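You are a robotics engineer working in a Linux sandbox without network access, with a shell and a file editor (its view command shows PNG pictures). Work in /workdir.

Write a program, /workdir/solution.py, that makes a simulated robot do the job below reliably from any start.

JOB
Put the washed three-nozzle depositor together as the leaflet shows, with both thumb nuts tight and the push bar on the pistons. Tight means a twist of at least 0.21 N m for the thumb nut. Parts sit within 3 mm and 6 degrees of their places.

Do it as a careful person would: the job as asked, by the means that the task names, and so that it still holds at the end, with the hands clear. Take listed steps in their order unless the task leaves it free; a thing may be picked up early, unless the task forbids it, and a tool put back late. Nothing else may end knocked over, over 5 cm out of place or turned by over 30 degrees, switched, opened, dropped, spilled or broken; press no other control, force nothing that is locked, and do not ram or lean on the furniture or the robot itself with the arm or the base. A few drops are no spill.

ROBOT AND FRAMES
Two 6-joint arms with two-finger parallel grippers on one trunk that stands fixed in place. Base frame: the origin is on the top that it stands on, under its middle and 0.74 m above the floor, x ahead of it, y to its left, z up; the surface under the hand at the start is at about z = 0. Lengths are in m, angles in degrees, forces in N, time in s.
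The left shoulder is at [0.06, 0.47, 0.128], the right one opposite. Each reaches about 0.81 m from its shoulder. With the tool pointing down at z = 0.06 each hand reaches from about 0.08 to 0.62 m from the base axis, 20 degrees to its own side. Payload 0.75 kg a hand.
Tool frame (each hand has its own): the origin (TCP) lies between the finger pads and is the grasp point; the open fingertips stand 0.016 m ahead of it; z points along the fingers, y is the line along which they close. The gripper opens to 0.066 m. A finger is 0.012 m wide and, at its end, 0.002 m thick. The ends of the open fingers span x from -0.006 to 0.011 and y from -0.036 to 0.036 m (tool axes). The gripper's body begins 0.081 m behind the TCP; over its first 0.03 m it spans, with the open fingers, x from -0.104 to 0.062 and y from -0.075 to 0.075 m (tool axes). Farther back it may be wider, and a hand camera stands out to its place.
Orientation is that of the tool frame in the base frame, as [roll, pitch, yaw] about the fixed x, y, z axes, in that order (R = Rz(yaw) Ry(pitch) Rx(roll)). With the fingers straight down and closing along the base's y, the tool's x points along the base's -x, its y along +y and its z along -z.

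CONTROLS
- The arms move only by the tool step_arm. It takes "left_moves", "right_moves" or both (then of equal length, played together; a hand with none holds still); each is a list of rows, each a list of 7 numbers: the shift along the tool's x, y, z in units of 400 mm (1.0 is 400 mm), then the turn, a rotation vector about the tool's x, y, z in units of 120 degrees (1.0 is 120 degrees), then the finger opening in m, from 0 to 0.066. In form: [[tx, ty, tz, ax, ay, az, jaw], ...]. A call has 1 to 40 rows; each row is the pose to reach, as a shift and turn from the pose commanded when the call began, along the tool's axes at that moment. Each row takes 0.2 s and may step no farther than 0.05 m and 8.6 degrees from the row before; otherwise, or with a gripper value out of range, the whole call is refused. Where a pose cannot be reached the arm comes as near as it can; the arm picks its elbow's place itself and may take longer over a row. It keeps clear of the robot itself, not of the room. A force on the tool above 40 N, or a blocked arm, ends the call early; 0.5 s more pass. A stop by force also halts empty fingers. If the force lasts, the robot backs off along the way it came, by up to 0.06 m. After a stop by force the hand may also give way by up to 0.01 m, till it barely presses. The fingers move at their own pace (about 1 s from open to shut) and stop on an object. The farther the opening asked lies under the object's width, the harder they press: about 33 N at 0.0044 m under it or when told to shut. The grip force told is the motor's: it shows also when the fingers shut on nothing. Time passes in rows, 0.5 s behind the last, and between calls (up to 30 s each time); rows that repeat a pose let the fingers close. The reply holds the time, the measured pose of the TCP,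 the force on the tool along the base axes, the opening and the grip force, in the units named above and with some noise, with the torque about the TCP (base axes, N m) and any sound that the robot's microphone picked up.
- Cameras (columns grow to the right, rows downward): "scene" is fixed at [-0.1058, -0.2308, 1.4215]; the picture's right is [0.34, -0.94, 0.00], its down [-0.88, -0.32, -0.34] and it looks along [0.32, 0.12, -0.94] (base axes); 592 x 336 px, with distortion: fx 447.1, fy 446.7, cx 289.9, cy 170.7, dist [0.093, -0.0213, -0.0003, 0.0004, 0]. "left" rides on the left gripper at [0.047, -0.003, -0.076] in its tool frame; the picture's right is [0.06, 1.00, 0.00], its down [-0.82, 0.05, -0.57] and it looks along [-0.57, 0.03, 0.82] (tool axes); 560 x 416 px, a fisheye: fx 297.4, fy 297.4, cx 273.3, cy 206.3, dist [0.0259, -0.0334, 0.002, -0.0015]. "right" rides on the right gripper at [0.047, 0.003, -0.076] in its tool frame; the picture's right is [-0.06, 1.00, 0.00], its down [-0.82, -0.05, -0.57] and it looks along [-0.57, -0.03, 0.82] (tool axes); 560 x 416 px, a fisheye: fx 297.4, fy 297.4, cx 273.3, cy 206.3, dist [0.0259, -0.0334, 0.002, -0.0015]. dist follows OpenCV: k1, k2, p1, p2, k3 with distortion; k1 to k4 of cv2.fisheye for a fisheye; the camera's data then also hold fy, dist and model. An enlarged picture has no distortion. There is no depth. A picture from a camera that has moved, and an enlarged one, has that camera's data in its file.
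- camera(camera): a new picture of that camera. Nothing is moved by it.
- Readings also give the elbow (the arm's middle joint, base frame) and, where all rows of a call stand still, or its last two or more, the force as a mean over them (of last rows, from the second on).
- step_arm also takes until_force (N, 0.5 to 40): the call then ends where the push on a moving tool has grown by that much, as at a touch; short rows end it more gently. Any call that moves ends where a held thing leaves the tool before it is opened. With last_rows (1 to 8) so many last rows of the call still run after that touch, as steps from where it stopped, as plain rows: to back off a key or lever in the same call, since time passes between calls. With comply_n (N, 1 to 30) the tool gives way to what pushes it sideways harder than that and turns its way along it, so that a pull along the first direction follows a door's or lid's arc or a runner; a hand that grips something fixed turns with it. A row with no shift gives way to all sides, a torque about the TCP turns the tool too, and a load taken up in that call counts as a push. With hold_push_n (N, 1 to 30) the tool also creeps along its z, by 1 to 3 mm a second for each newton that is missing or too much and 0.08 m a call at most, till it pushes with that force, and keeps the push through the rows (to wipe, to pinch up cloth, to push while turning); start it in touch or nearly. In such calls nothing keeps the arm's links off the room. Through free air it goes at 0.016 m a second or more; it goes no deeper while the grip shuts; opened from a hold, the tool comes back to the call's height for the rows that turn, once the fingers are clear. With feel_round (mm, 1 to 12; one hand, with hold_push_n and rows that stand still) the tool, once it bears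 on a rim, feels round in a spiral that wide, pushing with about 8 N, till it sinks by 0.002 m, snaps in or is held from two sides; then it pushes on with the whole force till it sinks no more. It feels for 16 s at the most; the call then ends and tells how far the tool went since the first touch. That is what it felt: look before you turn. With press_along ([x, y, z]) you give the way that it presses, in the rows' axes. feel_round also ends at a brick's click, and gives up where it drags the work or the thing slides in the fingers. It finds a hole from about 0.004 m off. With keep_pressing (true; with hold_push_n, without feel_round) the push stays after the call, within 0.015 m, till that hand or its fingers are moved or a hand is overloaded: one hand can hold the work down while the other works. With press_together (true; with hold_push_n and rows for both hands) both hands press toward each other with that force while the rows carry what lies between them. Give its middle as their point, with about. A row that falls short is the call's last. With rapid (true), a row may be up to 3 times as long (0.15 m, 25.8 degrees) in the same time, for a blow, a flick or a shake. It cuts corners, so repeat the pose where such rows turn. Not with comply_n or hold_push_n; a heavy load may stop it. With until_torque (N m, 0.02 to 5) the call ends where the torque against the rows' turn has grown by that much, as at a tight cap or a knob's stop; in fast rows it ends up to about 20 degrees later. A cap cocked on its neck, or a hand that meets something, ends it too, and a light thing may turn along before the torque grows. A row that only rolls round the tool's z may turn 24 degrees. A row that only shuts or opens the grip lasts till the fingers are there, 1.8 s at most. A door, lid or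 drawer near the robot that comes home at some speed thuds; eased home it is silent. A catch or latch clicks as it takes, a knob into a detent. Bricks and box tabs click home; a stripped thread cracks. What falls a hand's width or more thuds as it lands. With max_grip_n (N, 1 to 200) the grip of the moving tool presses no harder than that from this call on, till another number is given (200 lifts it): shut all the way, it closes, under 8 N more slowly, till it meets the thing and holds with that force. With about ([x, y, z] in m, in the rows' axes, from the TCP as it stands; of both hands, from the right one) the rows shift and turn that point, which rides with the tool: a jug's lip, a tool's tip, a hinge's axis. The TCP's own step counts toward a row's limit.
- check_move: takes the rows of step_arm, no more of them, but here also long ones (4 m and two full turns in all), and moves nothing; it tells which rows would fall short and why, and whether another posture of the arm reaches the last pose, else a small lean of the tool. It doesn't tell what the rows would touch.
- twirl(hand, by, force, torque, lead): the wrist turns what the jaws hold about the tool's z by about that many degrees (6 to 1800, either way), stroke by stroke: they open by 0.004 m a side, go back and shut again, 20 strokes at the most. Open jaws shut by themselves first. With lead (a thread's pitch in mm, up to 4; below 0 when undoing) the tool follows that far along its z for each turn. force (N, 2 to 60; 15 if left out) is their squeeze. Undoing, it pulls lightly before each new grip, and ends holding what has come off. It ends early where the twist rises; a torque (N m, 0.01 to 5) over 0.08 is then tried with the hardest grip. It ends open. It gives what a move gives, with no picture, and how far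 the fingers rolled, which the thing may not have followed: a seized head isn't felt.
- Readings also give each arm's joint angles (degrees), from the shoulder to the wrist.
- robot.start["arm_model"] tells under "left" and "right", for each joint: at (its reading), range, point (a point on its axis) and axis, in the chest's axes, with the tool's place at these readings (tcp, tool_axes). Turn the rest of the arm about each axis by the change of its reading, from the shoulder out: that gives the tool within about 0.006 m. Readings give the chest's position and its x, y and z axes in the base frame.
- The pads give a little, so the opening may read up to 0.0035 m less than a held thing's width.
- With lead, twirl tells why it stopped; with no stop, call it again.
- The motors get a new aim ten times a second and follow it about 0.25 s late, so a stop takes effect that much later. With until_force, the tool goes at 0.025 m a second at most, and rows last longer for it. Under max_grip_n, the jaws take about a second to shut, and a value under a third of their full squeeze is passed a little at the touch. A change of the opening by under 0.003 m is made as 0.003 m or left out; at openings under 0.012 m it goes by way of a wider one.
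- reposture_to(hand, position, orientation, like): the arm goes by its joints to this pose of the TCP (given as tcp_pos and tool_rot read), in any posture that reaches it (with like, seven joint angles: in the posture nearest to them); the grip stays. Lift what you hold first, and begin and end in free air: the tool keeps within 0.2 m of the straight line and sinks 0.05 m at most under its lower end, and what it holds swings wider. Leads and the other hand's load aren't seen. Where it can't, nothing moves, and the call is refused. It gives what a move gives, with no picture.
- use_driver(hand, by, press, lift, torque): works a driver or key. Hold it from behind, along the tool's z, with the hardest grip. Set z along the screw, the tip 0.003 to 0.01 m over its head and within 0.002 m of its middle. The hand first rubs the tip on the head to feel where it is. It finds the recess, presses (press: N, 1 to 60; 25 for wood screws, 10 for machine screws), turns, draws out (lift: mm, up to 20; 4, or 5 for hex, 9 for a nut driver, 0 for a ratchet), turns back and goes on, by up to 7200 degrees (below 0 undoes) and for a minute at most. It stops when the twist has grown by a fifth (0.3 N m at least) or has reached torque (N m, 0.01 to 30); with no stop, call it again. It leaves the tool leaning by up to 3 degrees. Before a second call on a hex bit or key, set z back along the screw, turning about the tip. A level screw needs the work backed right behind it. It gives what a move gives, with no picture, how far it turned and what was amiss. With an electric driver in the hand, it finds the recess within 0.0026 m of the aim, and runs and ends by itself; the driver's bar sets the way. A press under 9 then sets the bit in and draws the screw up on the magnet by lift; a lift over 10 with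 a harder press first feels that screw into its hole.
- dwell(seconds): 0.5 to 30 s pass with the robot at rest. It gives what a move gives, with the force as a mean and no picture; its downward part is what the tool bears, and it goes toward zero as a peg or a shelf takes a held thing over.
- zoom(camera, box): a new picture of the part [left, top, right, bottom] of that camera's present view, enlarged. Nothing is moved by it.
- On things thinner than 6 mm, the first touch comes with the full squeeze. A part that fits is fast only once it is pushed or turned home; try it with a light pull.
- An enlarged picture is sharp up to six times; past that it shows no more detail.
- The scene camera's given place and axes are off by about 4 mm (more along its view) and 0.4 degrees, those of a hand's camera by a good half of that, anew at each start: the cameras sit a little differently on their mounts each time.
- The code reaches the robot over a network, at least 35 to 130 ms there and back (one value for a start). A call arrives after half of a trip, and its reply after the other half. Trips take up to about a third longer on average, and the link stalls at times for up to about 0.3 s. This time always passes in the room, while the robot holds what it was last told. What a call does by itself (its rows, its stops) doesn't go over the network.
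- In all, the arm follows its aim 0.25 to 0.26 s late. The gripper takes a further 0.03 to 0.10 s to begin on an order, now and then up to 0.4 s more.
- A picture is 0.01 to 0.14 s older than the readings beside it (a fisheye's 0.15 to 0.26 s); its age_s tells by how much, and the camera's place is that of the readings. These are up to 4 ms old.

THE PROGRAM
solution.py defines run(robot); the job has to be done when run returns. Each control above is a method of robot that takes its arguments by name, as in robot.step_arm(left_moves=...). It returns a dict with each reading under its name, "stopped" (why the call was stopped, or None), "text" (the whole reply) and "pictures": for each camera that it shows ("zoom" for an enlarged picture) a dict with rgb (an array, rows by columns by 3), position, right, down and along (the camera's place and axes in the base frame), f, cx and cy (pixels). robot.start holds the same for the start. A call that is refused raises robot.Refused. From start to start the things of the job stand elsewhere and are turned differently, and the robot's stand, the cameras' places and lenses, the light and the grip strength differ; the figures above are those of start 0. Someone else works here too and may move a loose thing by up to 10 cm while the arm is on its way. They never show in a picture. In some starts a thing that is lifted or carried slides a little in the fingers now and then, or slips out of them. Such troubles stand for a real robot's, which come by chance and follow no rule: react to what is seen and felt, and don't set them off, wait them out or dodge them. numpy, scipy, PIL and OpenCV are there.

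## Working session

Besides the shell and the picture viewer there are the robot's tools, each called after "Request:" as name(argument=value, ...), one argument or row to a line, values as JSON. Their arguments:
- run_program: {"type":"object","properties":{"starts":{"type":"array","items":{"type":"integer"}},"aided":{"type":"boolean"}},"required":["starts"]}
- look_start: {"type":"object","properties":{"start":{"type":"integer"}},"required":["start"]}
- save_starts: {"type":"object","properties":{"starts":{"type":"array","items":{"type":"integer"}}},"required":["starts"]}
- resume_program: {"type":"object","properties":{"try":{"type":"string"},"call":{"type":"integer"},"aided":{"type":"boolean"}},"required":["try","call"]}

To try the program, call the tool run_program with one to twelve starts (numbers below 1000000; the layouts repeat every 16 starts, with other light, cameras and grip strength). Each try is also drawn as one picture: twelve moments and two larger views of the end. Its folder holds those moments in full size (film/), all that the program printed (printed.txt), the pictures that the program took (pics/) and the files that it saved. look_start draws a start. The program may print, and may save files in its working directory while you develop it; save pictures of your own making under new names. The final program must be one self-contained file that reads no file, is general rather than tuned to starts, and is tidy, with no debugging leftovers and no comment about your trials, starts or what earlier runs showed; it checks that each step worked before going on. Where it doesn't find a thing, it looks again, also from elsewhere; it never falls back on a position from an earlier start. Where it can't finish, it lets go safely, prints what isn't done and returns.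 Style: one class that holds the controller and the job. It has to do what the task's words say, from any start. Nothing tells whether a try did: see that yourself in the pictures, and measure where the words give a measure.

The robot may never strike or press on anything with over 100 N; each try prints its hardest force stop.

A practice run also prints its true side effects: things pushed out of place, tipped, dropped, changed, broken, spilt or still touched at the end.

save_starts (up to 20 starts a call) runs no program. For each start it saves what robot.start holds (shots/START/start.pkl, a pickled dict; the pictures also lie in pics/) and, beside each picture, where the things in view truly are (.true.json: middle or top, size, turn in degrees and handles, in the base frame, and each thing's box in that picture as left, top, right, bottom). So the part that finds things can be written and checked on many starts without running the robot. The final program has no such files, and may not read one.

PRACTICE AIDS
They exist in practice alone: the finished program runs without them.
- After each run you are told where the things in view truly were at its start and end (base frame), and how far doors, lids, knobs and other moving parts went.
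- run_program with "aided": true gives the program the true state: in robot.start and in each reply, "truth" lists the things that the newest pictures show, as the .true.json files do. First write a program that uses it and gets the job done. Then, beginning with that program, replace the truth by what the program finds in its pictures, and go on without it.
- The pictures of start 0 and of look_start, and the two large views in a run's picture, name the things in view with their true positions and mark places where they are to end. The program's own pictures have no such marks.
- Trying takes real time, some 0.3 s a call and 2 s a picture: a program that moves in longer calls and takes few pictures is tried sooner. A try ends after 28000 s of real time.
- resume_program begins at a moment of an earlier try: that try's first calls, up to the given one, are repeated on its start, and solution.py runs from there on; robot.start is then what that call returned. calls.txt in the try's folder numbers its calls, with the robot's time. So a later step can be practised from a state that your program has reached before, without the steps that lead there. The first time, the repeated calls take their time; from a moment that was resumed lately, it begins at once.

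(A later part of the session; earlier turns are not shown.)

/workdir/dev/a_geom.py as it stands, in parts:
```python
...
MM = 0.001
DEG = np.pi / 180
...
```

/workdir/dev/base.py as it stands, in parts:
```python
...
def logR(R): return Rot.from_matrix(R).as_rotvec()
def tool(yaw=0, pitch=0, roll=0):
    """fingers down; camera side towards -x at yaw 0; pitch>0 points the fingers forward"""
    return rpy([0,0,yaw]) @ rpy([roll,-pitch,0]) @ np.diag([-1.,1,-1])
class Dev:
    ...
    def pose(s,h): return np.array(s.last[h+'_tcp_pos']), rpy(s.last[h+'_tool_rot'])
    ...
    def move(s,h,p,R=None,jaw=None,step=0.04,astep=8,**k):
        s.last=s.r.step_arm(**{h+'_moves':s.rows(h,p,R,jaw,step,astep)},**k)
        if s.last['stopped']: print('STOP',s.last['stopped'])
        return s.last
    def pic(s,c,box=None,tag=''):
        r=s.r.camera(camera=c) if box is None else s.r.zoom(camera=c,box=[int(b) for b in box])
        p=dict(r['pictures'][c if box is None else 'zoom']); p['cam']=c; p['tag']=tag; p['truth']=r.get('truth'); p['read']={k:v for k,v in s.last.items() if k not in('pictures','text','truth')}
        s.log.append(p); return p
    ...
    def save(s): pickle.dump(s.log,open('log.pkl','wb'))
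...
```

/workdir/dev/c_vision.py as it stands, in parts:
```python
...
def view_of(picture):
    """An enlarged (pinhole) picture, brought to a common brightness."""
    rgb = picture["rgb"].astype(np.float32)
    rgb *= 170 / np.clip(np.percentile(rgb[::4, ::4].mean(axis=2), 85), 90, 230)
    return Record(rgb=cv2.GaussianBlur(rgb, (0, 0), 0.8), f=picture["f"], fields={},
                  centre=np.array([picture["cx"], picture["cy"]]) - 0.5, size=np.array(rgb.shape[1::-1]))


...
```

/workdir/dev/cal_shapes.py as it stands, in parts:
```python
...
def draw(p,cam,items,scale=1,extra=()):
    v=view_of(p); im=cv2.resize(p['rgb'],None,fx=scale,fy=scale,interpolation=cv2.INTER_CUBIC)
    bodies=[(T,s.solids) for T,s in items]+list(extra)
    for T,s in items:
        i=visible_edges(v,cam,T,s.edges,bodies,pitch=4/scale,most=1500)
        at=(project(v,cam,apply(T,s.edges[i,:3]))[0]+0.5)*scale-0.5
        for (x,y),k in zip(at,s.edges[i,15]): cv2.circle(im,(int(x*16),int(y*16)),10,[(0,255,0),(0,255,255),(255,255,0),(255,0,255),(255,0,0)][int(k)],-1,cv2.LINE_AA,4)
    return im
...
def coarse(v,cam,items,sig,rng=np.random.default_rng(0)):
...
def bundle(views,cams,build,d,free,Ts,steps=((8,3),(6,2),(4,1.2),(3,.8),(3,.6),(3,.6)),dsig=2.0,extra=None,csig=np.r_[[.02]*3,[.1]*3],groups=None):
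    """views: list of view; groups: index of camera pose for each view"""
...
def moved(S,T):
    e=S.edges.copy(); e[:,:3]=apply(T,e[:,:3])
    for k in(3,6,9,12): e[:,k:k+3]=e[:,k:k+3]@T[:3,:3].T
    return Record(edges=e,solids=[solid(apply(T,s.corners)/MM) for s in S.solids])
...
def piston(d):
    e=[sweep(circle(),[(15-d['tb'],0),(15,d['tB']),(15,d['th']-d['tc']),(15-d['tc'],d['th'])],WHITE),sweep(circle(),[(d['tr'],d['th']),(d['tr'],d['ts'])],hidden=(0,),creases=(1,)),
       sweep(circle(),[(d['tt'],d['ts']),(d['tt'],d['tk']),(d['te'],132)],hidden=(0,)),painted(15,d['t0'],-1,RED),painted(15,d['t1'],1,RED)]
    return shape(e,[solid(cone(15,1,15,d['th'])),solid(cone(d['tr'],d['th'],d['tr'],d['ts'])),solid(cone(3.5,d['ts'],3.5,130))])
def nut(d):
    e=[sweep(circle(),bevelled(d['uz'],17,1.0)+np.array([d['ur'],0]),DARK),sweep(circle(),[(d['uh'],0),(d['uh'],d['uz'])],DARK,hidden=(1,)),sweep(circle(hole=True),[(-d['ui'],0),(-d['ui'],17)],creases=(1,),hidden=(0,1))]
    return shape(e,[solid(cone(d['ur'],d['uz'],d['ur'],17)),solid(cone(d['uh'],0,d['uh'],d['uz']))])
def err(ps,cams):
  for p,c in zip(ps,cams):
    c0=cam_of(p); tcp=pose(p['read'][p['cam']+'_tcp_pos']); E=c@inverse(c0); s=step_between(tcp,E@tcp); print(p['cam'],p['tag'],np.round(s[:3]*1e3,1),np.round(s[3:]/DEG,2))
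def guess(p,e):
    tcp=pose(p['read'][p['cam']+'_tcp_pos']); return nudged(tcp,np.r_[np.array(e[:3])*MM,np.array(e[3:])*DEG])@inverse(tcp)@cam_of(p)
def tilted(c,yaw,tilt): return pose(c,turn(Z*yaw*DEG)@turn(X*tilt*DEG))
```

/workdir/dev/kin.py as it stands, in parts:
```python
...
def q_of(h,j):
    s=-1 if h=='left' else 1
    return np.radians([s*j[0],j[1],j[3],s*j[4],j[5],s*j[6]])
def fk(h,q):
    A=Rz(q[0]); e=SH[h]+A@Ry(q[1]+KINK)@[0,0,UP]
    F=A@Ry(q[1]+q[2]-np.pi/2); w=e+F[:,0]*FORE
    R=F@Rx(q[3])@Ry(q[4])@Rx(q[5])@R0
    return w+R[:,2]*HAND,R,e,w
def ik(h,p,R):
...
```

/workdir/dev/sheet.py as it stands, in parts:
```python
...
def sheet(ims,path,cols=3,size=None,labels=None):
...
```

View /workdir/pics/s.png

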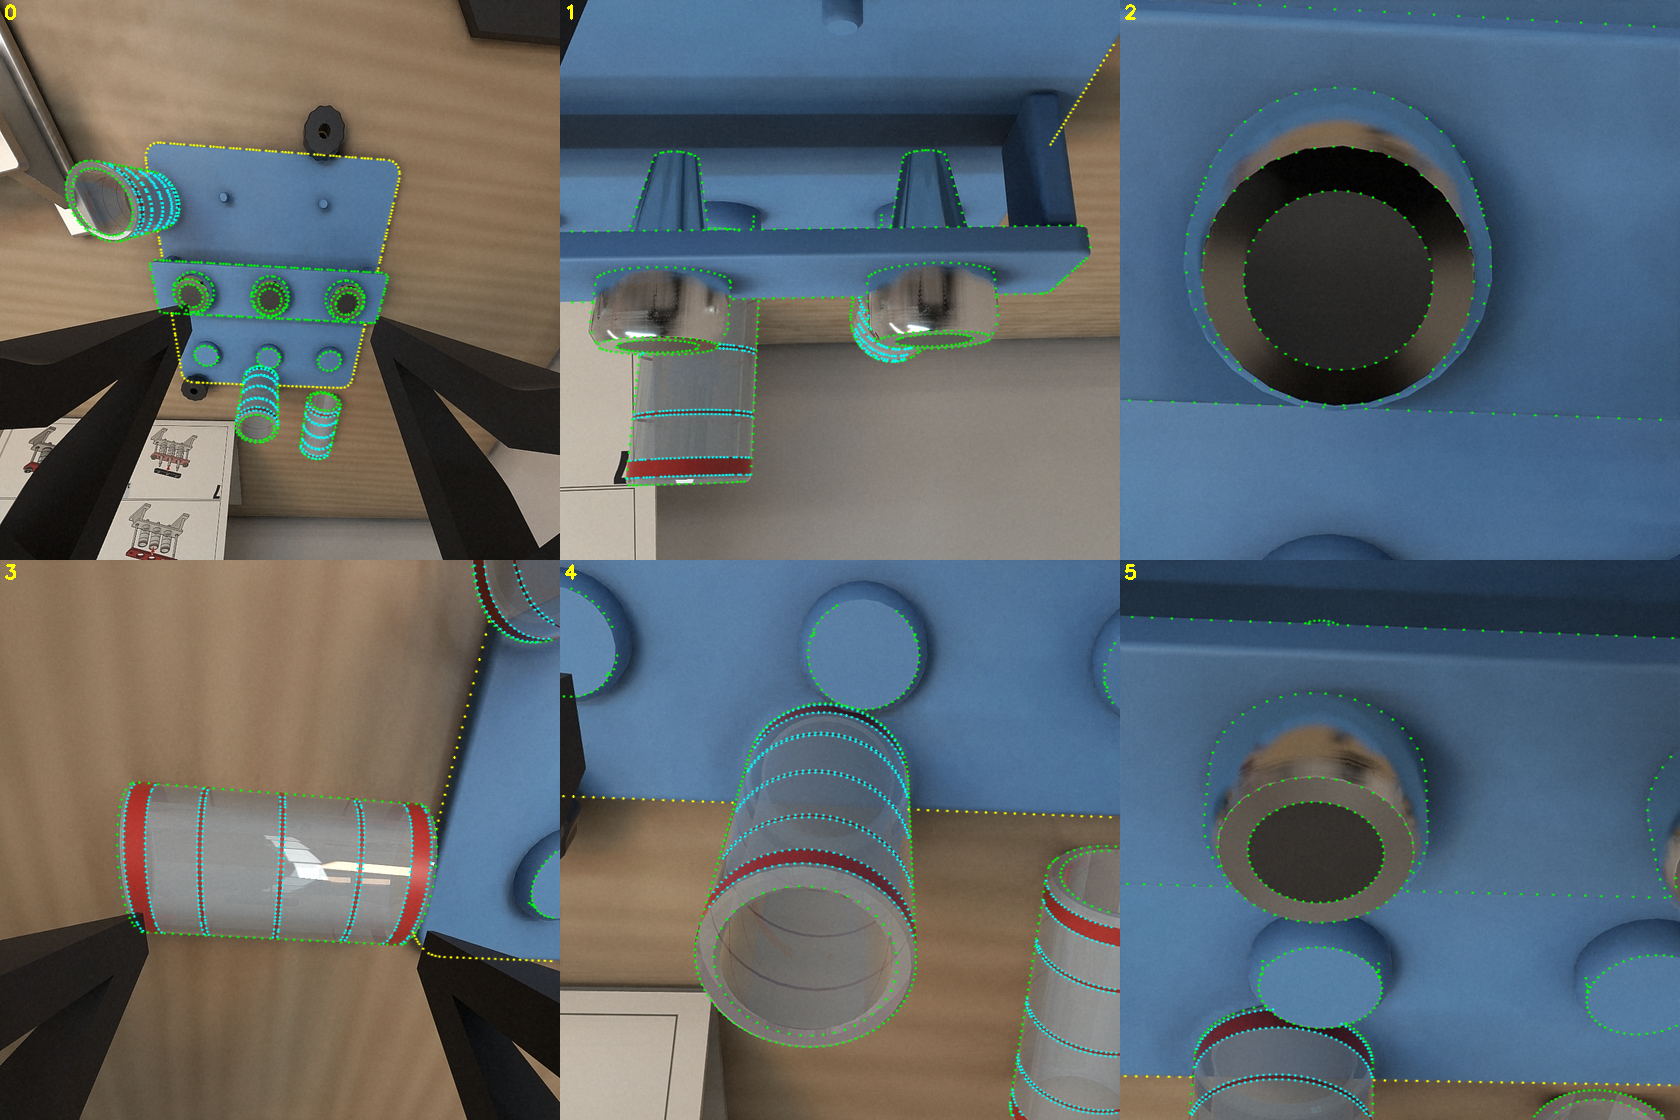

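```bash
cd /workdir/dev
cat > cal5.py <<'E'
from cal_shapes import *
import pickle; from sheet import sheet
L=pickle.load(open('/workdir/runs/005_start2/log.pkl','rb')); L4=pickle.load(open('/workdir/runs/004_start2/log.pkl','rb'))
ps=[L[33],L4[19],L[34],L[35]]; groups=[0,1,2,3]; views=[view_of(p) for p in ps]
d=dict(tb=2,tB=3,th=16,tc=1,tr=6,ts=116,tt=4.2,tk=127,te=2,t0=8.3,t1=9.7,bx=0,by=0,bw=0)
def B(d): return [moved(piston(d),tilted((0.383+d['bx']*MM,-0.466+d['by']*MM,0.0107),-8+d['bw'],95)@pose((0,0,-0.066)))]
Ts=[np.eye(4)]
cams=[coarse(v,guess(p,[0,-3,0,-0.5,1.7,2.6]),list(zip(Ts,B(d))),np.r_[[.002]*3,[.5*DEG]*3]) for v,p in zip(views[:2],ps)]; cams+=[cams[0]]*2
cs=np.r_[[.001]*3,[.005]*3]
cams,d=bundle(views,cams,B,d,['th','t0','t1','ts','tr'],Ts,steps=((14,6),)*3+((8,3),)*3,groups=groups,dsig=.3,csig=cs)
cams,d=bundle(views,cams,B,d,[k for k in d if k[0]=='t'],Ts,steps=((6,2),)*4+((3,.8),)*6,dsig=0.3,groups=groups,csig=cs)
err(ps,cams)
ims=[draw(p,cams[g],list(zip(Ts,B(d)))) for p,g in zip(ps,groups)]
ps=[L[16],L[18]]; views=[view_of(p) for p in ps]
d=dict(ur=14.5,uz=5,uh=8,ui=4,bw=0)
def B(d): return [moved(nut(d),tilted((0.219,0.334,0.0098),-90+d['bw'],10)@pose((0,0,-0.0085)))]
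cams=[coarse(v,guess(p,e),list(zip(Ts,B(d))),np.r_[[.002]*3,[.5*DEG]*3]) for v,p,e in zip(views,ps,([2,5,0,1.7,1.9,-.2],[10.5,10.8,0,2.9,-.6,.6]))]
cams,d=bundle(views,cams,B,d,['ur','uz','ui'],Ts,steps=((14,6),)*3+((8,3),)*5,dsig=.3,csig=cs)
ims+=[draw(p,c,list(zip(Ts,B(d)))) for p,c in zip(ps,cams)]
sheet(ims,'/workdir/pics/s.png',3,480)
E
python3 cal5.py
cat > e3.py <<'E'
def run(robot):
    d=Dev(robot); rng=np.random.default_rng(1)
    th={t['name']:t for t in robot.start['truth']}
    c=np.array(th['depositor frame']['centre'])*[1,1,0]; z=np.array([0,0,1.])
    WIDE=[73,0,473,297]
    park={'left':[0.25,0.35,0.28],'right':[0.25,-0.35,0.28]}
    for h in park: d.move(h,park[h],tool(0))
    for h,sg,dr in (('left',1,[0.34,0.3,0]),('right',-1,[0.34,-0.25,0])):
        for j in (0.066,0.05,0.03,0.012,0.0):
            d.move(h,None,None,jaw=j); d.move(h,None,None); d.pic(h,[33,60,513,416],'jaw'); d.pic(h,[143,60,403,260],'jawz')
        d.move(h,None,None,jaw=0.066)
        for k in range(4): d.pic(h,WIDE,'same')
        n=0
        while n<16:
            tgt=c if n%2 else np.array(dr)
            yaw=rng.uniform(-110,110)-sg*50; pit=rng.uniform(-25,35); R=tool(yaw,pit,rng.uniform(-10,10))
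            p=tgt+np.r_[rng.uniform(-0.04,0.04,2),0]; p[2]=rng.uniform(0.215,0.25); p[:2]-=R[:2,2]*0.15
            q=ik(h,p,R)
            if q is None or p[0]>0.40 or q[2]>2.5 or q[4]<0.5 or p[0]<0.18: continue
            n+=1
            r=d.last[h+'_joint angles']; q0=q_of(h,r); m=int(np.abs(q-q0).max()/np.radians(4))+1
            p0,Rs=d.pose(h); rows=[]
            for i in range(1,m+1):
                pp,RR,_,_=fk(h,q0+(q-q0)*i/m); pp[2]=max(pp[2],0.215)
                rows.append((pp,RR))
            while rows:
                part,rows=rows[:30],rows[30:]; p0,Rs=d.pose(h)
                d.last=robot.step_arm(**{h+'_moves':[[*map(float,Rs.T@(pp-p0)/0.4),*map(float,np.degrees(logR(Rs.T@RR))/120),0.066] for pp,RR in part]})
            d.pic(h,WIDE,'pose')
        d.move(h,park[h],tool(0),astep=6)
    h='left'; d.move(h,[0.3,0.1,0.22],tool(0))
    for ax in range(3):
        p0=d.pose(h)[0]; out=[]
        for s in [1]*6+[-1]*8+[0.3]*8:
            v=[0,0,0]; v[ax]=s/400; d.last=robot.step_arm(left_moves=[v+[0,0,0,0.066]]); out.append(np.round((d.pose(h)[0]-p0)*1e3,1))
        print(ax,np.array(out).T.tolist(), d.last['clock'])
    d.save()
E
cd ..; (cat dev/base.py; sed '/^if __name__/,$d' dev/kin.py; cat dev/e3.py) > solution.py
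```

```text
support [0.62 0.7  0.52 0.15]
{'th': (16.8, 0.07), 't0': (9.38, 0.05), 't1': (10.63, 0.05), 'ts': (117.14, 0.1), 'tr': (4.59, 0.03)}
support [0.39 0.41 0.37 0.1 ]
{'tb': (1.96, 0.09), 'tB': (2.6, 0.11), 'th': (16.65, 0.1), 'tc': (0.95, 0.12), 'tr': (4.1, 0.04), 'ts': (117.31, 0.12), 'tt': (3.57, 0.08), 'tk': (126.89, 0.15), 'te': (1.85, 0.14), 't0': (9.4, 0.07), 't1': (10.63, 0.07)}
right piston [ 0.6 -6.5  6.5] [ 1.96  1.24 -0.45]
right right3 [-0.5 -5.1  9. ] [ 1.13  1.61 -0.61]
right piston [ 0.  -6.4  4.1] [ 2.75  1.43 -1.15]
right piston [ 3.4 -4.  -2.2] [-0.24  1.38  2.22]
support [0.64 0.73]
{'ur': (14.48, 0.05), 'uz': (4.73, 0.11), 'ui': (4.3, 0.03)}
```

View /workdir/pics/s.png

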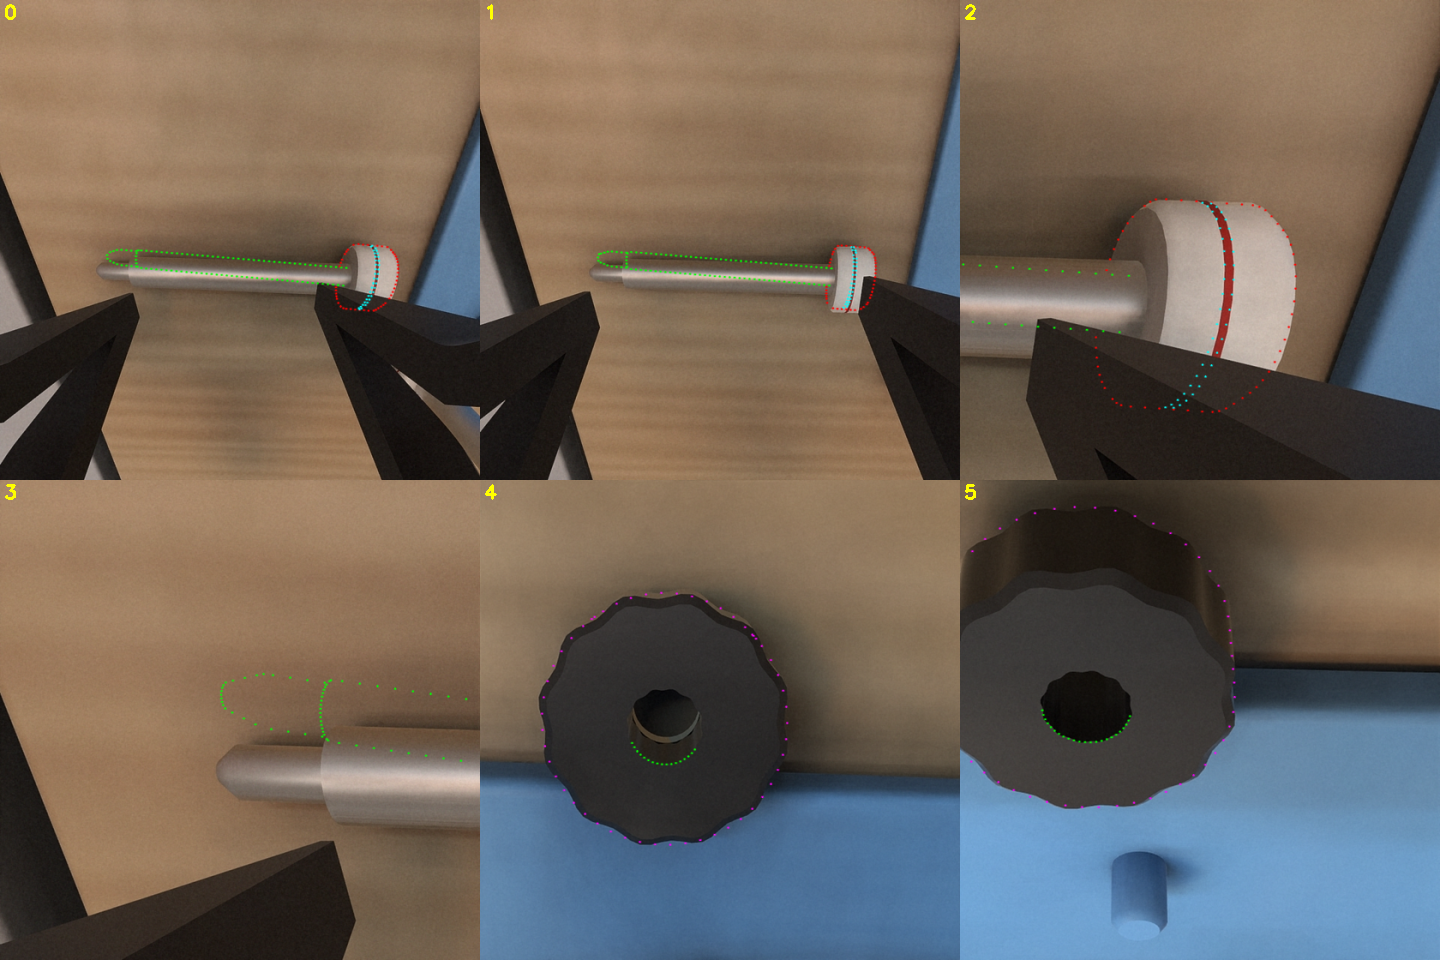

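Request:
run_program(
  starts=[2,7,12],
  aided=true,
)

```text
start 2: the program ran to its end; ended at 277 s after 198 calls; force stops 0; side effects: none; picture: runs/006_start2/film.png
truly, at the start (base frame, m): depositor frame middle [0.253, 0.025, 0.086], turned -76.0 degrees; depositor nozzle middle [0.328, 0.362, 0.04], turned -90.0 degrees; depositor barrel middle [0.502, 0.367, 0.019], turned -91.0 degrees; depositor piston middle [0.439, -0.135, 0.074], turned -77.0 degrees; depositor nozzle middle [0.328, 0.3, 0.04], turned -90.0 degrees; depositor barrel middle [0.442, 0.292, 0.048], turned 24.0 degrees; depositor piston middle [0.383, -0.466, 0.011], turned -8.0 degrees; depositor nozzle middle [0.328, 0.238, 0.04], turned -90.0 degrees; depositor barrel middle [0.268, 0.202, 0.048], turned 59.0 degrees; depositor piston middle [0.439, -0.363, 0.074], turned -164.0 degrees; clamp plate middle [0.268, -0.25, 0.024], turned -90.0 degrees; push bar middle [0.344, -0.25, 0.027], turned -90.0 degrees; thumb nut middle [0.219, 0.334, 0.01], turned 109.0 degrees; thumb nut middle [0.449, 0.217, 0.017], turned -92.0 degrees; piston drainer middle [0.34, -0.25, 0.01], turned -90.0 degrees; depositor leaflet middle [0.611, 0.051, 0.133], turned -89.0 degrees
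truly, at the end (base frame, m): depositor frame middle [0.253, 0.025, 0.086], turned -76.0 degrees; depositor nozzle middle [0.328, 0.362, 0.04], turned -90.0 degrees; depositor barrel middle [0.502, 0.367, 0.019], turned -91.0 degrees; depositor piston middle [0.439, -0.135, 0.074], turned -77.0 degrees; depositor nozzle middle [0.328, 0.3, 0.04], turned -90.0 degrees; depositor barrel middle [0.442, 0.292, 0.048], turned 24.0 degrees; depositor piston middle [0.383, -0.466, 0.011], turned -8.0 degrees; depositor nozzle middle [0.328, 0.238, 0.04], turned -90.0 degrees; depositor barrel middle [0.268, 0.202, 0.048], turned 59.0 degrees; depositor piston middle [0.439, -0.363, 0.074], turned -164.0 degrees; clamp plate middle [0.268, -0.25, 0.024], turned -90.0 degrees; push bar middle [0.344, -0.25, 0.027], turned -90.0 degrees; thumb nut middle [0.219, 0.334, 0.01], turned 109.0 degrees; thumb nut middle [0.449, 0.217, 0.017], turned -92.0 degrees; barrel drainer middle [0.34, 0.3, 0.024], turned -90.0 degrees; piston drainer middle [0.34, -0.25, 0.01], turned -90.0 degrees
0 [[-0.5, -1.6, -2.0, -2.4, -2.9, -4.0, -4.0, -4.0, -3.7, -3.3, -2.1, -1.7, -0.2, 0.3, 0.5, 0.5, 0.5, 0.5, 0.5, 0.5, 0.5, 0.5], [-0.9, -2.1, -2.3, -2.5, -2.8, -3.1, -3.1, -3.1, -2.8, -2.5, -1.7, -2.1, -2.4, -2.9, -2.7, -2.7, -2.7, -2.7, -2.7, -2.7, -2.7, -2.8], [0.3, 0.2, 0.2, 0.4, 0.4, 0.2, 0.2, 0.1, 0.1, -0.3, 0.1, 0.6, 0.8, 0.7, 0.8, 0.8, 0.8, 0.8, 0.8, 0.8, 0.8, 0.9]] 243.7
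1 [[0.0, -0.4, -0.7, -0.7, -0.5, -0.1, -0.1, -0.1, 0.1, 0.1, 0.1, -0.6, -0.7, -0.2, -0.2, -0.2, -0.2, -0.2, -0.2, -0.2, -0.2, -0.2], [0.0, 0.7, 1.3, 2.0, 2.4, 2.9, 3.2, 3.2, 2.7, 2.6, 2.0, 2.0, 0.6, -0.6, -0.7, -0.7, -0.7, -0.7, -0.7, -0.7, -0.7, -0.6], [0.0, -1.2, -3.1, -4.1, -5.3, -5.8, -7.0, -7.0, -6.1, -6.0, -5.5, -4.3, -2.6, -0.3, -0.3, -0.3, -0.3, -0.3, -0.3, -0.3, -0.3, -0.3]] 260.5
2 [[0.0, 0.1, -0.4, -0.2, -0.1, 0.1, -0.2, 0.1, 0.0, -0.1, -0.4, -0.3, -0.6, -0.7, -0.7, -0.7, -0.7, -0.7, -0.7, -0.7, -0.7, -0.4], [-0.1, -0.3, -0.4, -0.7, -0.2, -0.5, -0.3, -0.1, 0.1, 0.2, 0.9, 0.8, 1.3, 1.1, 1.1, 1.1, 1.1, 1.1, 1.1, 1.1, 1.1, 0.6], [0.0, -0.5, -2.4, -2.5, -4.7, -5.1, -5.3, -5.3, -5.2, -5.2, -5.5, -3.6, -3.3, -1.7, -1.6, -1.6, -1.6, -1.6, -1.6, -1.6, -1.6, -1.6]] 277.2

start 7: the program ran to its end; ended at 289 s after 199 calls; force stops 0; side effects: none; picture: runs/006_start7/film.png
truly, at the start (base frame, m): depositor frame middle [0.233, 0.014, 0.086], turned 6.0 degrees; depositor nozzle middle [0.328, 0.362, 0.04], turned -90.0 degrees; depositor barrel middle [0.265, 0.452, 0.019], turned 1.0 degrees; depositor piston middle [0.352, -0.375, 0.074], turned -16.0 degrees; depositor nozzle middle [0.328, 0.3, 0.04], turned -90.0 degrees; depositor barrel middle [0.408, 0.3, 0.048], turned -90.0 degrees; depositor piston middle [0.406, -0.15, 0.074], turned -91.0 degrees; depositor nozzle middle [0.328, 0.238, 0.04], turned -90.0 degrees; depositor barrel middle [0.497, 0.23, 0.02], turned 90.0 degrees; depositor piston middle [0.434, -0.316, 0.074], turned 178.0 degrees; clamp plate middle [0.267, -0.255, 0.024], turned -93.0 degrees; push bar middle [0.343, -0.259, 0.027], turned -93.0 degrees; thumb nut middle [0.445, 0.382, 0.017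], turned -60.0 degrees; thumb nut middle [0.333, 0.191, 0.01], turned -42.0 degrees; piston drainer middle [0.339, -0.259, 0.01], turned -93.0 degrees; depositor leaflet middle [0.602, -0.009, 0.133], turned -90.0 degrees
truly, at the end (base frame, m): depositor frame middle [0.233, 0.014, 0.086], turned 6.0 degrees; depositor nozzle middle [0.328, 0.362, 0.04], turned -90.0 degrees; depositor barrel middle [0.265, 0.452, 0.019], turned 1.0 degrees; depositor piston middle [0.352, -0.375, 0.074], turned -16.0 degrees; depositor nozzle middle [0.328, 0.3, 0.04], turned -90.0 degrees; depositor barrel middle [0.408, 0.3, 0.048], turned -90.0 degrees; depositor piston middle [0.406, -0.15, 0.074], turned -91.0 degrees; depositor nozzle middle [0.328, 0.238, 0.04], turned -90.0 degrees; depositor barrel middle [0.497, 0.23, 0.02], turned 90.0 degrees; depositor piston middle [0.434, -0.316, 0.074], turned 178.0 degrees; clamp plate middle [0.267, -0.255, 0.024], turned -93.0 degrees; push bar middle [0.343, -0.259, 0.027], turned -93.0 degrees; thumb nut middle [0.445, 0.382, 0.017], turned -60.0 degrees; thumb nut middle [0.333, 0.191, 0.01], turned -42.0 degrees; piston drainer middle [0.339, -0.259, 0.01], turned -93.0 degrees; barrel drainer middle [0.34, 0.3, 0.024], turned -90.0 degrees
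0 [[0.7, -0.2, -0.9, -1.4, -1.9, -3.3, -3.3, -3.3, -2.6, -2.1, -1.2, -0.2, 0.6, 1.3, 1.3, 1.3, 1.3, 1.3, 1.3, 1.4, 1.4, 1.4], [-1.5, -2.7, -3.2, -3.3, -3.7, -4.4, -4.4, -4.4, -4.0, -3.8, -3.8, -3.7, -3.7, -3.8, -3.8, -3.8, -3.8, -3.8, -3.8, -3.8, -3.8, -3.8], [0.8, 0.8, 0.8, 0.9, 0.9, 0.3, 0.3, 0.3, 0.0, -0.1, 0.0, -0.2, 0.6, 0.4, 0.4, 0.4, 0.4, 0.4, 0.4, 0.4, 0.4, 0.4]] 256.2
1 [[-0.1, -0.1, -0.4, 0.1, -0.2, -0.3, -0.2, -0.2, -0.1, 0.7, 0.7, 0.0, 0.4, 0.7, 0.4, 0.4, 0.4, 0.4, 0.4, 0.4, 0.4, 0.4], [0.0, 0.0, 0.7, 1.2, 2.1, 2.9, 2.9, 2.9, 2.8, 1.8, 1.8, 0.5, 0.1, -1.2, -1.4, -1.4, -1.4, -1.4, -1.5, -1.5, -1.5, -1.4], [-0.1, -0.1, -1.3, -1.4, -3.5, -5.2, -5.2, -5.2, -4.9, -3.5, -3.4, -1.6, -0.8, -0.3, -0.3, -0.3, -0.3, -0.4, -0.5, -0.5, -0.5, -0.6]] 272.7
2 [[-0.4, -0.5, -0.2, -0.4, -0.5, -0.5, -0.5, -0.6, -0.7, -0.7, -1.0, -1.2, -1.1, -1.5, -1.4, -1.4, -1.4, -1.4, -1.4, -1.1, -1.1, -1.1], [0.3, 0.6, 0.3, 0.4, 0.4, 0.5, 0.4, 0.5, 0.7, 1.1, 1.1, 1.4, 1.1, 1.6, 1.7, 1.7, 1.7, 1.7, 1.7, 1.3, 1.3, 1.3], [-1.7, -2.8, -3.2, -5.0, -6.4, -6.5, -6.4, -6.4, -5.9, -5.5, -4.6, -4.6, -2.3, -2.3, -2.5, -2.5, -2.5, -2.5, -2.5, -2.5, -2.5, -2.5]] 289.1

start 12: the program ran to its end; ended at 270 s after 195 calls; force stops 0; side effects: none; picture: runs/006_start12/film.png
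truly, at the start (base frame, m): depositor frame middle [0.226, 0.046, 0.086], turned 173.0 degrees; depositor nozzle middle [0.33, 0.376, 0.04], turned -91.0 degrees; depositor barrel middle [0.41, 0.38, 0.048], turned -91.0 degrees; depositor piston middle [0.432, -0.038, 0.011], turned -176.0 degrees; depositor nozzle middle [0.328, 0.315, 0.04], turned -91.0 degrees; depositor barrel middle [0.435, 0.277, 0.048], turned 74.0 degrees; depositor piston middle [0.395, -0.455, 0.011], turned -9.0 degrees; depositor nozzle middle [0.327, 0.253, 0.04], turned -91.0 degrees; depositor barrel middle [0.454, 0.107, 0.04], turned 154.0 degrees; depositor piston middle [0.527, -0.317, 0.011], turned -100.0 degrees; clamp plate middle [0.274, -0.231, 0.024], turned -95.0 degrees; push bar middle [0.35, -0.237, 0.027], turned -95.0 degrees; thumb nut middle [0.219, 0.329, 0.011], turned 161.0 degrees; thumb nut middle [0.243, 0.242, 0.017], turned -3.0 degrees; piston drainer middle [0.346, -0.237, 0.01], turned -95.0 degrees; depositor leaflet middle [0.609, -0.017, 0.133], turned -94.0 degrees
truly, at the end (base frame, m): depositor frame middle [0.226, 0.046, 0.086], turned 173.0 degrees; depositor nozzle middle [0.33, 0.376, 0.04], turned -91.0 degrees; depositor barrel middle [0.41, 0.38, 0.048], turned -91.0 degrees; depositor piston middle [0.432, -0.038, 0.011], turned -176.0 degrees; depositor nozzle middle [0.328, 0.315, 0.04], turned -91.0 degrees; depositor barrel middle [0.435, 0.277, 0.048], turned 74.0 degrees; depositor piston middle [0.395, -0.455, 0.011], turned -9.0 degrees; depositor nozzle middle [0.327, 0.253, 0.04], turned -91.0 degrees; depositor barrel middle [0.454, 0.107, 0.04], turned 154.0 degrees; depositor piston middle [0.527, -0.317, 0.011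], turned -100.0 degrees; clamp plate middle [0.274, -0.231, 0.024], turned -95.0 degrees; push bar middle [0.35, -0.237, 0.027], turned -95.0 degrees; thumb nut middle [0.219, 0.329, 0.011], turned 161.0 degrees; thumb nut middle [0.243, 0.242, 0.017], turned -3.0 degrees; barrel drainer middle [0.34, 0.314, 0.024], turned -91.0 degrees; piston drainer middle [0.346, -0.237, 0.01], turned -95.0 degrees
0 [[0.4, -0.7, -1.5, -1.8, -3.1, -3.7, -3.7, -3.7, -3.7, -2.8, -1.9, -1.8, -1.2, 0.0, 0.0, 0.0, 0.0, 0.0, 0.0, 0.0, 0.0, 0.0], [-1.6, -2.4, -2.7, -2.9, -3.7, -4.1, -4.1, -4.1, -4.2, -3.4, -2.5, -2.4, -2.9, -2.4, -2.4, -2.4, -2.4, -2.4, -2.4, -2.4, -2.3, -2.3], [-0.3, -0.2, -0.3, -0.3, -0.2, -0.1, -0.2, -0.2, -0.2, -0.3, -0.2, -0.2, 0.5, 0.1, 0.1, 0.1, 0.1, 0.1, 0.1, 0.1, 0.1, 0.1]] 234.7
1 [[0.0, 0.0, 0.0, 0.7, 0.7, 0.6, 0.6, 0.6, 0.5, 0.5, 0.7, 0.3, 0.7, 0.2, 0.2, 0.2, 0.2, 0.3, 0.3, 0.3, 0.3, 0.3], [0.0, 0.0, 0.1, 0.8, 1.9, 2.6, 2.7, 2.7, 2.7, 2.7, 2.4, 0.9, 0.0, -0.4, -0.4, -0.4, -0.4, -0.4, -0.4, -0.4, -0.4, -0.4], [0.0, 0.0, -0.2, -1.5, -3.8, -5.7, -5.7, -5.7, -5.7, -5.7, -5.2, -3.4, -0.7, -0.6, -0.6, -0.6, -0.6, -0.6, -0.6, -0.6, -0.6, -0.6]] 252.3
2 [[0.0, 0.1, 0.0, 0.1, 0.3, 0.4, 0.4, 0.3, 0.1, -0.2, -0.5, -0.7, -0.8, -0.8, -0.7, -0.7, -0.7, -0.7, -0.7, -0.7, -0.7, -0.7], [-0.1, -0.5, -0.5, -0.5, -0.9, -0.7, -0.7, -0.6, -0.3, 0.5, 0.9, 1.0, 0.8, 1.0, 1.0, 1.0, 1.0, 1.0, 1.0, 1.0, 1.0, 1.0], [0.0, 0.0, -1.5, -1.6, -1.8, -4.1, -4.1, -4.1, -4.1, -4.1, -3.7, -3.2, -1.9, -0.4, -0.4, -0.4, -0.4, -0.4, -0.4, -0.4, -0.4, -0.4]] 269.8
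```

```bash
cd /workdir/dev
sed -i 's/-8+d\[.bw.\],95/-2+d["bw"],95/; s/th=16,/th=17,/; s/t0=8.3,t1=9.7/t0=9.4,t1=10.6/' cal5.py; sed -i "s/\['th','t0','t1','ts','tr'\]/['th','t0','t1','ts']/" cal5.py; python3 cal5.py | sed -n 4,8p
cat > cal6.py <<'E'
from cal_shapes import *
import pickle
for s in (2,7,12):
    L=pickle.load(open(f'/workdir/runs/006_start{s}/log.pkl','rb'))
    for h in('left','right'):
        P=[p for p in L if p['tag']=='same' and p['cam']==h]
        g=lambda p:cv2.cvtColor(p['rgb'],cv2.COLOR_RGB2GRAY).astype(np.float32)
        out=[]
        for p in P[1:]:
            for name,(a,b,c,e) in (('bg',(100,280,100,460)),('fin',(290,420,120,440))):
                A,B=g(P[0])[a:b,c:e],g(p)[a:b,c:e]
                if name=='fin': A,B=np.minimum(A,70),np.minimum(B,70)
                cc,w=cv2.findTransformECC(A,B,np.eye(2,3,dtype=np.float32),cv2.MOTION_TRANSLATION,(3,100,1e-6),None,5)
                out.append((name,w[:,2].round(2).tolist()))
        print(s,h,[(n,[round(x,2) for x in v]) for n,v in out])
E
python3 cal6.py
```

```text
{'tb': (1.66, 0.12), 'tB': (3.14, 0.15), 'th': (15.38, 0.11), 'tc': (0.85, 0.14), 'tr': (5.11, 0.03), 'ts': (119.7, 0.12), 'tt': (4.37, 0.09), 'tk': (126.94, 0.14), 'te': (1.79, 0.12), 't0': (9.06, 0.08), 't1': (10.42, 0.08)}
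right piston [-2.  -8.8 13.8] [0.92 1.74 3.17]
right right3 [-6.2 -1.4  7.2] [-0.99  2.35  1.43]
right piston [ 1.5 -3.6  4.4] [0.83 1.69 1.96]
right piston [ 0.4 -5.8  3.8] [-1.02  1.82  3.84]
2 left [('bg', [-0.01, -0.02]), ('fin', [0.03, -0.05]), ('bg', [0.0, -0.03]), ('fin', [-0.03, -0.27]), ('bg', [-0.01, -0.01]), ('fin', [-0.0, -0.23])]
2 right [('bg', [-0.01, 0.0]), ('fin', [-0.03, -0.04]), ('bg', [-0.01, -0.01]), ('fin', [0.01, 0.01]), ('bg', [-0.02, -0.01]), ('fin', [0.05, 0.04])]
7 left [('bg', [0.01, 0.0]), ('fin', [-0.02, -0.02]), ('bg', [-0.01, -0.02]), ('fin', [0.03, 0.08]), ('bg', [-0.01, -0.02]), ('fin', [0.05, 0.17])]
7 right [('bg', [-0.01, -0.0]), ('fin', [0.02, 0.03]), ('bg', [-0.02, 0.0]), ('fin', [-0.0, 0.04]), ('bg', [-0.02, -0.01]), ('fin', [0.0, 0.02])]
12 left [('bg', [-0.01, 0.0]), ('fin', [-0.0, -0.21]), ('bg', [0.0, -0.01]), ('fin', [0.0, -0.02]), ('bg', [-0.01, -0.01]), ('fin', [0.01, -0.25])]
12 right [('bg', [-0.0, 0.01]), ('fin', [-0.01, -0.07]), ('bg', [-0.0, 0.0]), ('fin', [0.02, 0.05]), ('bg', [0.0, 0.0]), ('fin', [0.03, 0.04])]
```

```bash
cd /workdir/dev; cat > cal3.py <<'E'
from cal_shapes import *
import pickle
def reg(A,B,mode=cv2.MOTION_AFFINE):
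    k=A['f']/B['f']
    M=np.array([[k,0,A['cx']-.5-k*(B['cx']-.5)],[0,k,A['cy']-.5-k*(B['cy']-.5)]])
    g=lambda p:cv2.cvtColor(p['rgb'],cv2.COLOR_RGB2GRAY).astype(np.float32)
    W=cv2.warpAffine(g(A),M,(560,560),flags=cv2.INTER_CUBIC|cv2.WARP_INVERSE_MAP,borderMode=cv2.BORDER_REPLICATE)
    Bb=cv2.GaussianBlur(g(B),(0,0),0.6/k)
    mask=cv2.erode(cv2.warpAffine(np.ones((560,560),np.uint8),M,(560,560),flags=cv2.WARP_INVERSE_MAP),np.ones((15,15)))
    cc,w=cv2.findTransformECC(Bb,W,np.eye(2,3,dtype=np.float32),mode,(3,100,1e-6),mask,5)
    c=w@[280,280,1]-280
    return round(A['f']),round(B['f']),round(cc,3),'mrad',(c/B['f']*1e3).round(2).tolist(),'lin%',((w[:,:2]-np.eye(2))*100).round(2).ravel().tolist(),'centre',round((280-B['cx'])/B['f'],2),round((280-B['cy'])/B['f'],2)
for s in (2,7,12):
    L=pickle.load(open(f'/workdir/runs/006_start{s}/log.pkl','rb'))
    for i in (0,30):
        print(s,L[i]['cam'],*reg(L[i],L[i+1])); print('   ',*reg(L[i+10],L[i+1]))
L=pickle.load(open('/workdir/runs/005_start2/log.pkl','rb'))
for a,b in ((3,4),(6,7),(27,28),(30,31),(33,34),(33,35)): print(*reg(L[a],L[b]))
E
python3 cal3.py
```

```text
2 left 194 549 0.992 mrad [0.57, 1.02] lin% [0.09, 0.05, 0.03, -0.05] centre -0.0 -0.19
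    275 549 0.996 mrad [0.4, 0.37] lin% [0.03, -0.0, 0.01, -0.02] centre -0.0 -0.19
2 right 194 549 0.995 mrad [0.54, 1.07] lin% [0.13, -0.03, -0.02, -0.08] centre -0.0 -0.19
    275 549 0.997 mrad [0.94, 0.74] lin% [-0.36, -0.22, 0.03, 0.18] centre -0.0 -0.19
7 left 194 549 0.996 mrad [0.57, 1.06] lin% [0.14, 0.08, 0.09, -0.05] centre -0.0 -0.19
    275 549 0.996 mrad [-1.87, 0.94] lin% [0.19, 0.22, -0.13, -0.03] centre -0.0 -0.19
7 right 194 549 0.995 mrad [0.21, 1.18] lin% [0.22, -0.03, -0.08, -0.12] centre -0.0 -0.19
    275 549 0.998 mrad [-0.27, 1.99] lin% [-0.04, -0.06, 0.07, -0.66] centre -0.0 -0.19
12 left 194 549 0.997 mrad [0.82, 0.99] lin% [0.17, -0.04, 0.06, -0.01] centre -0.0 -0.19
    275 549 0.99 mrad [1.6, 1.45] lin% [-0.05, 0.17, -0.07, -0.54] centre -0.0 -0.19
12 right 194 549 0.997 mrad [0.39, 1.08] lin% [0.14, -0.04, -0.06, -0.11] centre -0.0 -0.19
    275 549 0.998 mrad [0.43, 0.36] lin% [0.09, -0.04, -0.02, -0.04] centre -0.0 -0.19
275 1024 0.995 mrad [-0.5, -1.21] lin% [-0.48, 0.31, 0.09, -0.43] centre 0.02 -0.48
492 1242 0.985 mrad [2.83, 0.38] lin% [0.03, -0.24, -0.27, 0.42] centre -0.01 -0.42
275 713 0.994 mrad [0.9, -2.11] lin% [-0.43, 0.13, -0.05, 0.32] centre -0.44 -0.29
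393 1302 0.992 mrad [-1.17, 5.3] lin% [-0.27, 0.21, 0.15, -0.43] centre -0.0 -0.26
323 1026 0.996 mrad [-1.55, -1.21] lin% [-1.07, -0.41, 0.12, 0.53] centre 0.5 -0.32
323 1057 0.996 mrad [-2.33, -3.47] lin% [1.54, 0.4, -0.43, 2.66] centre -0.46 -0.33
```

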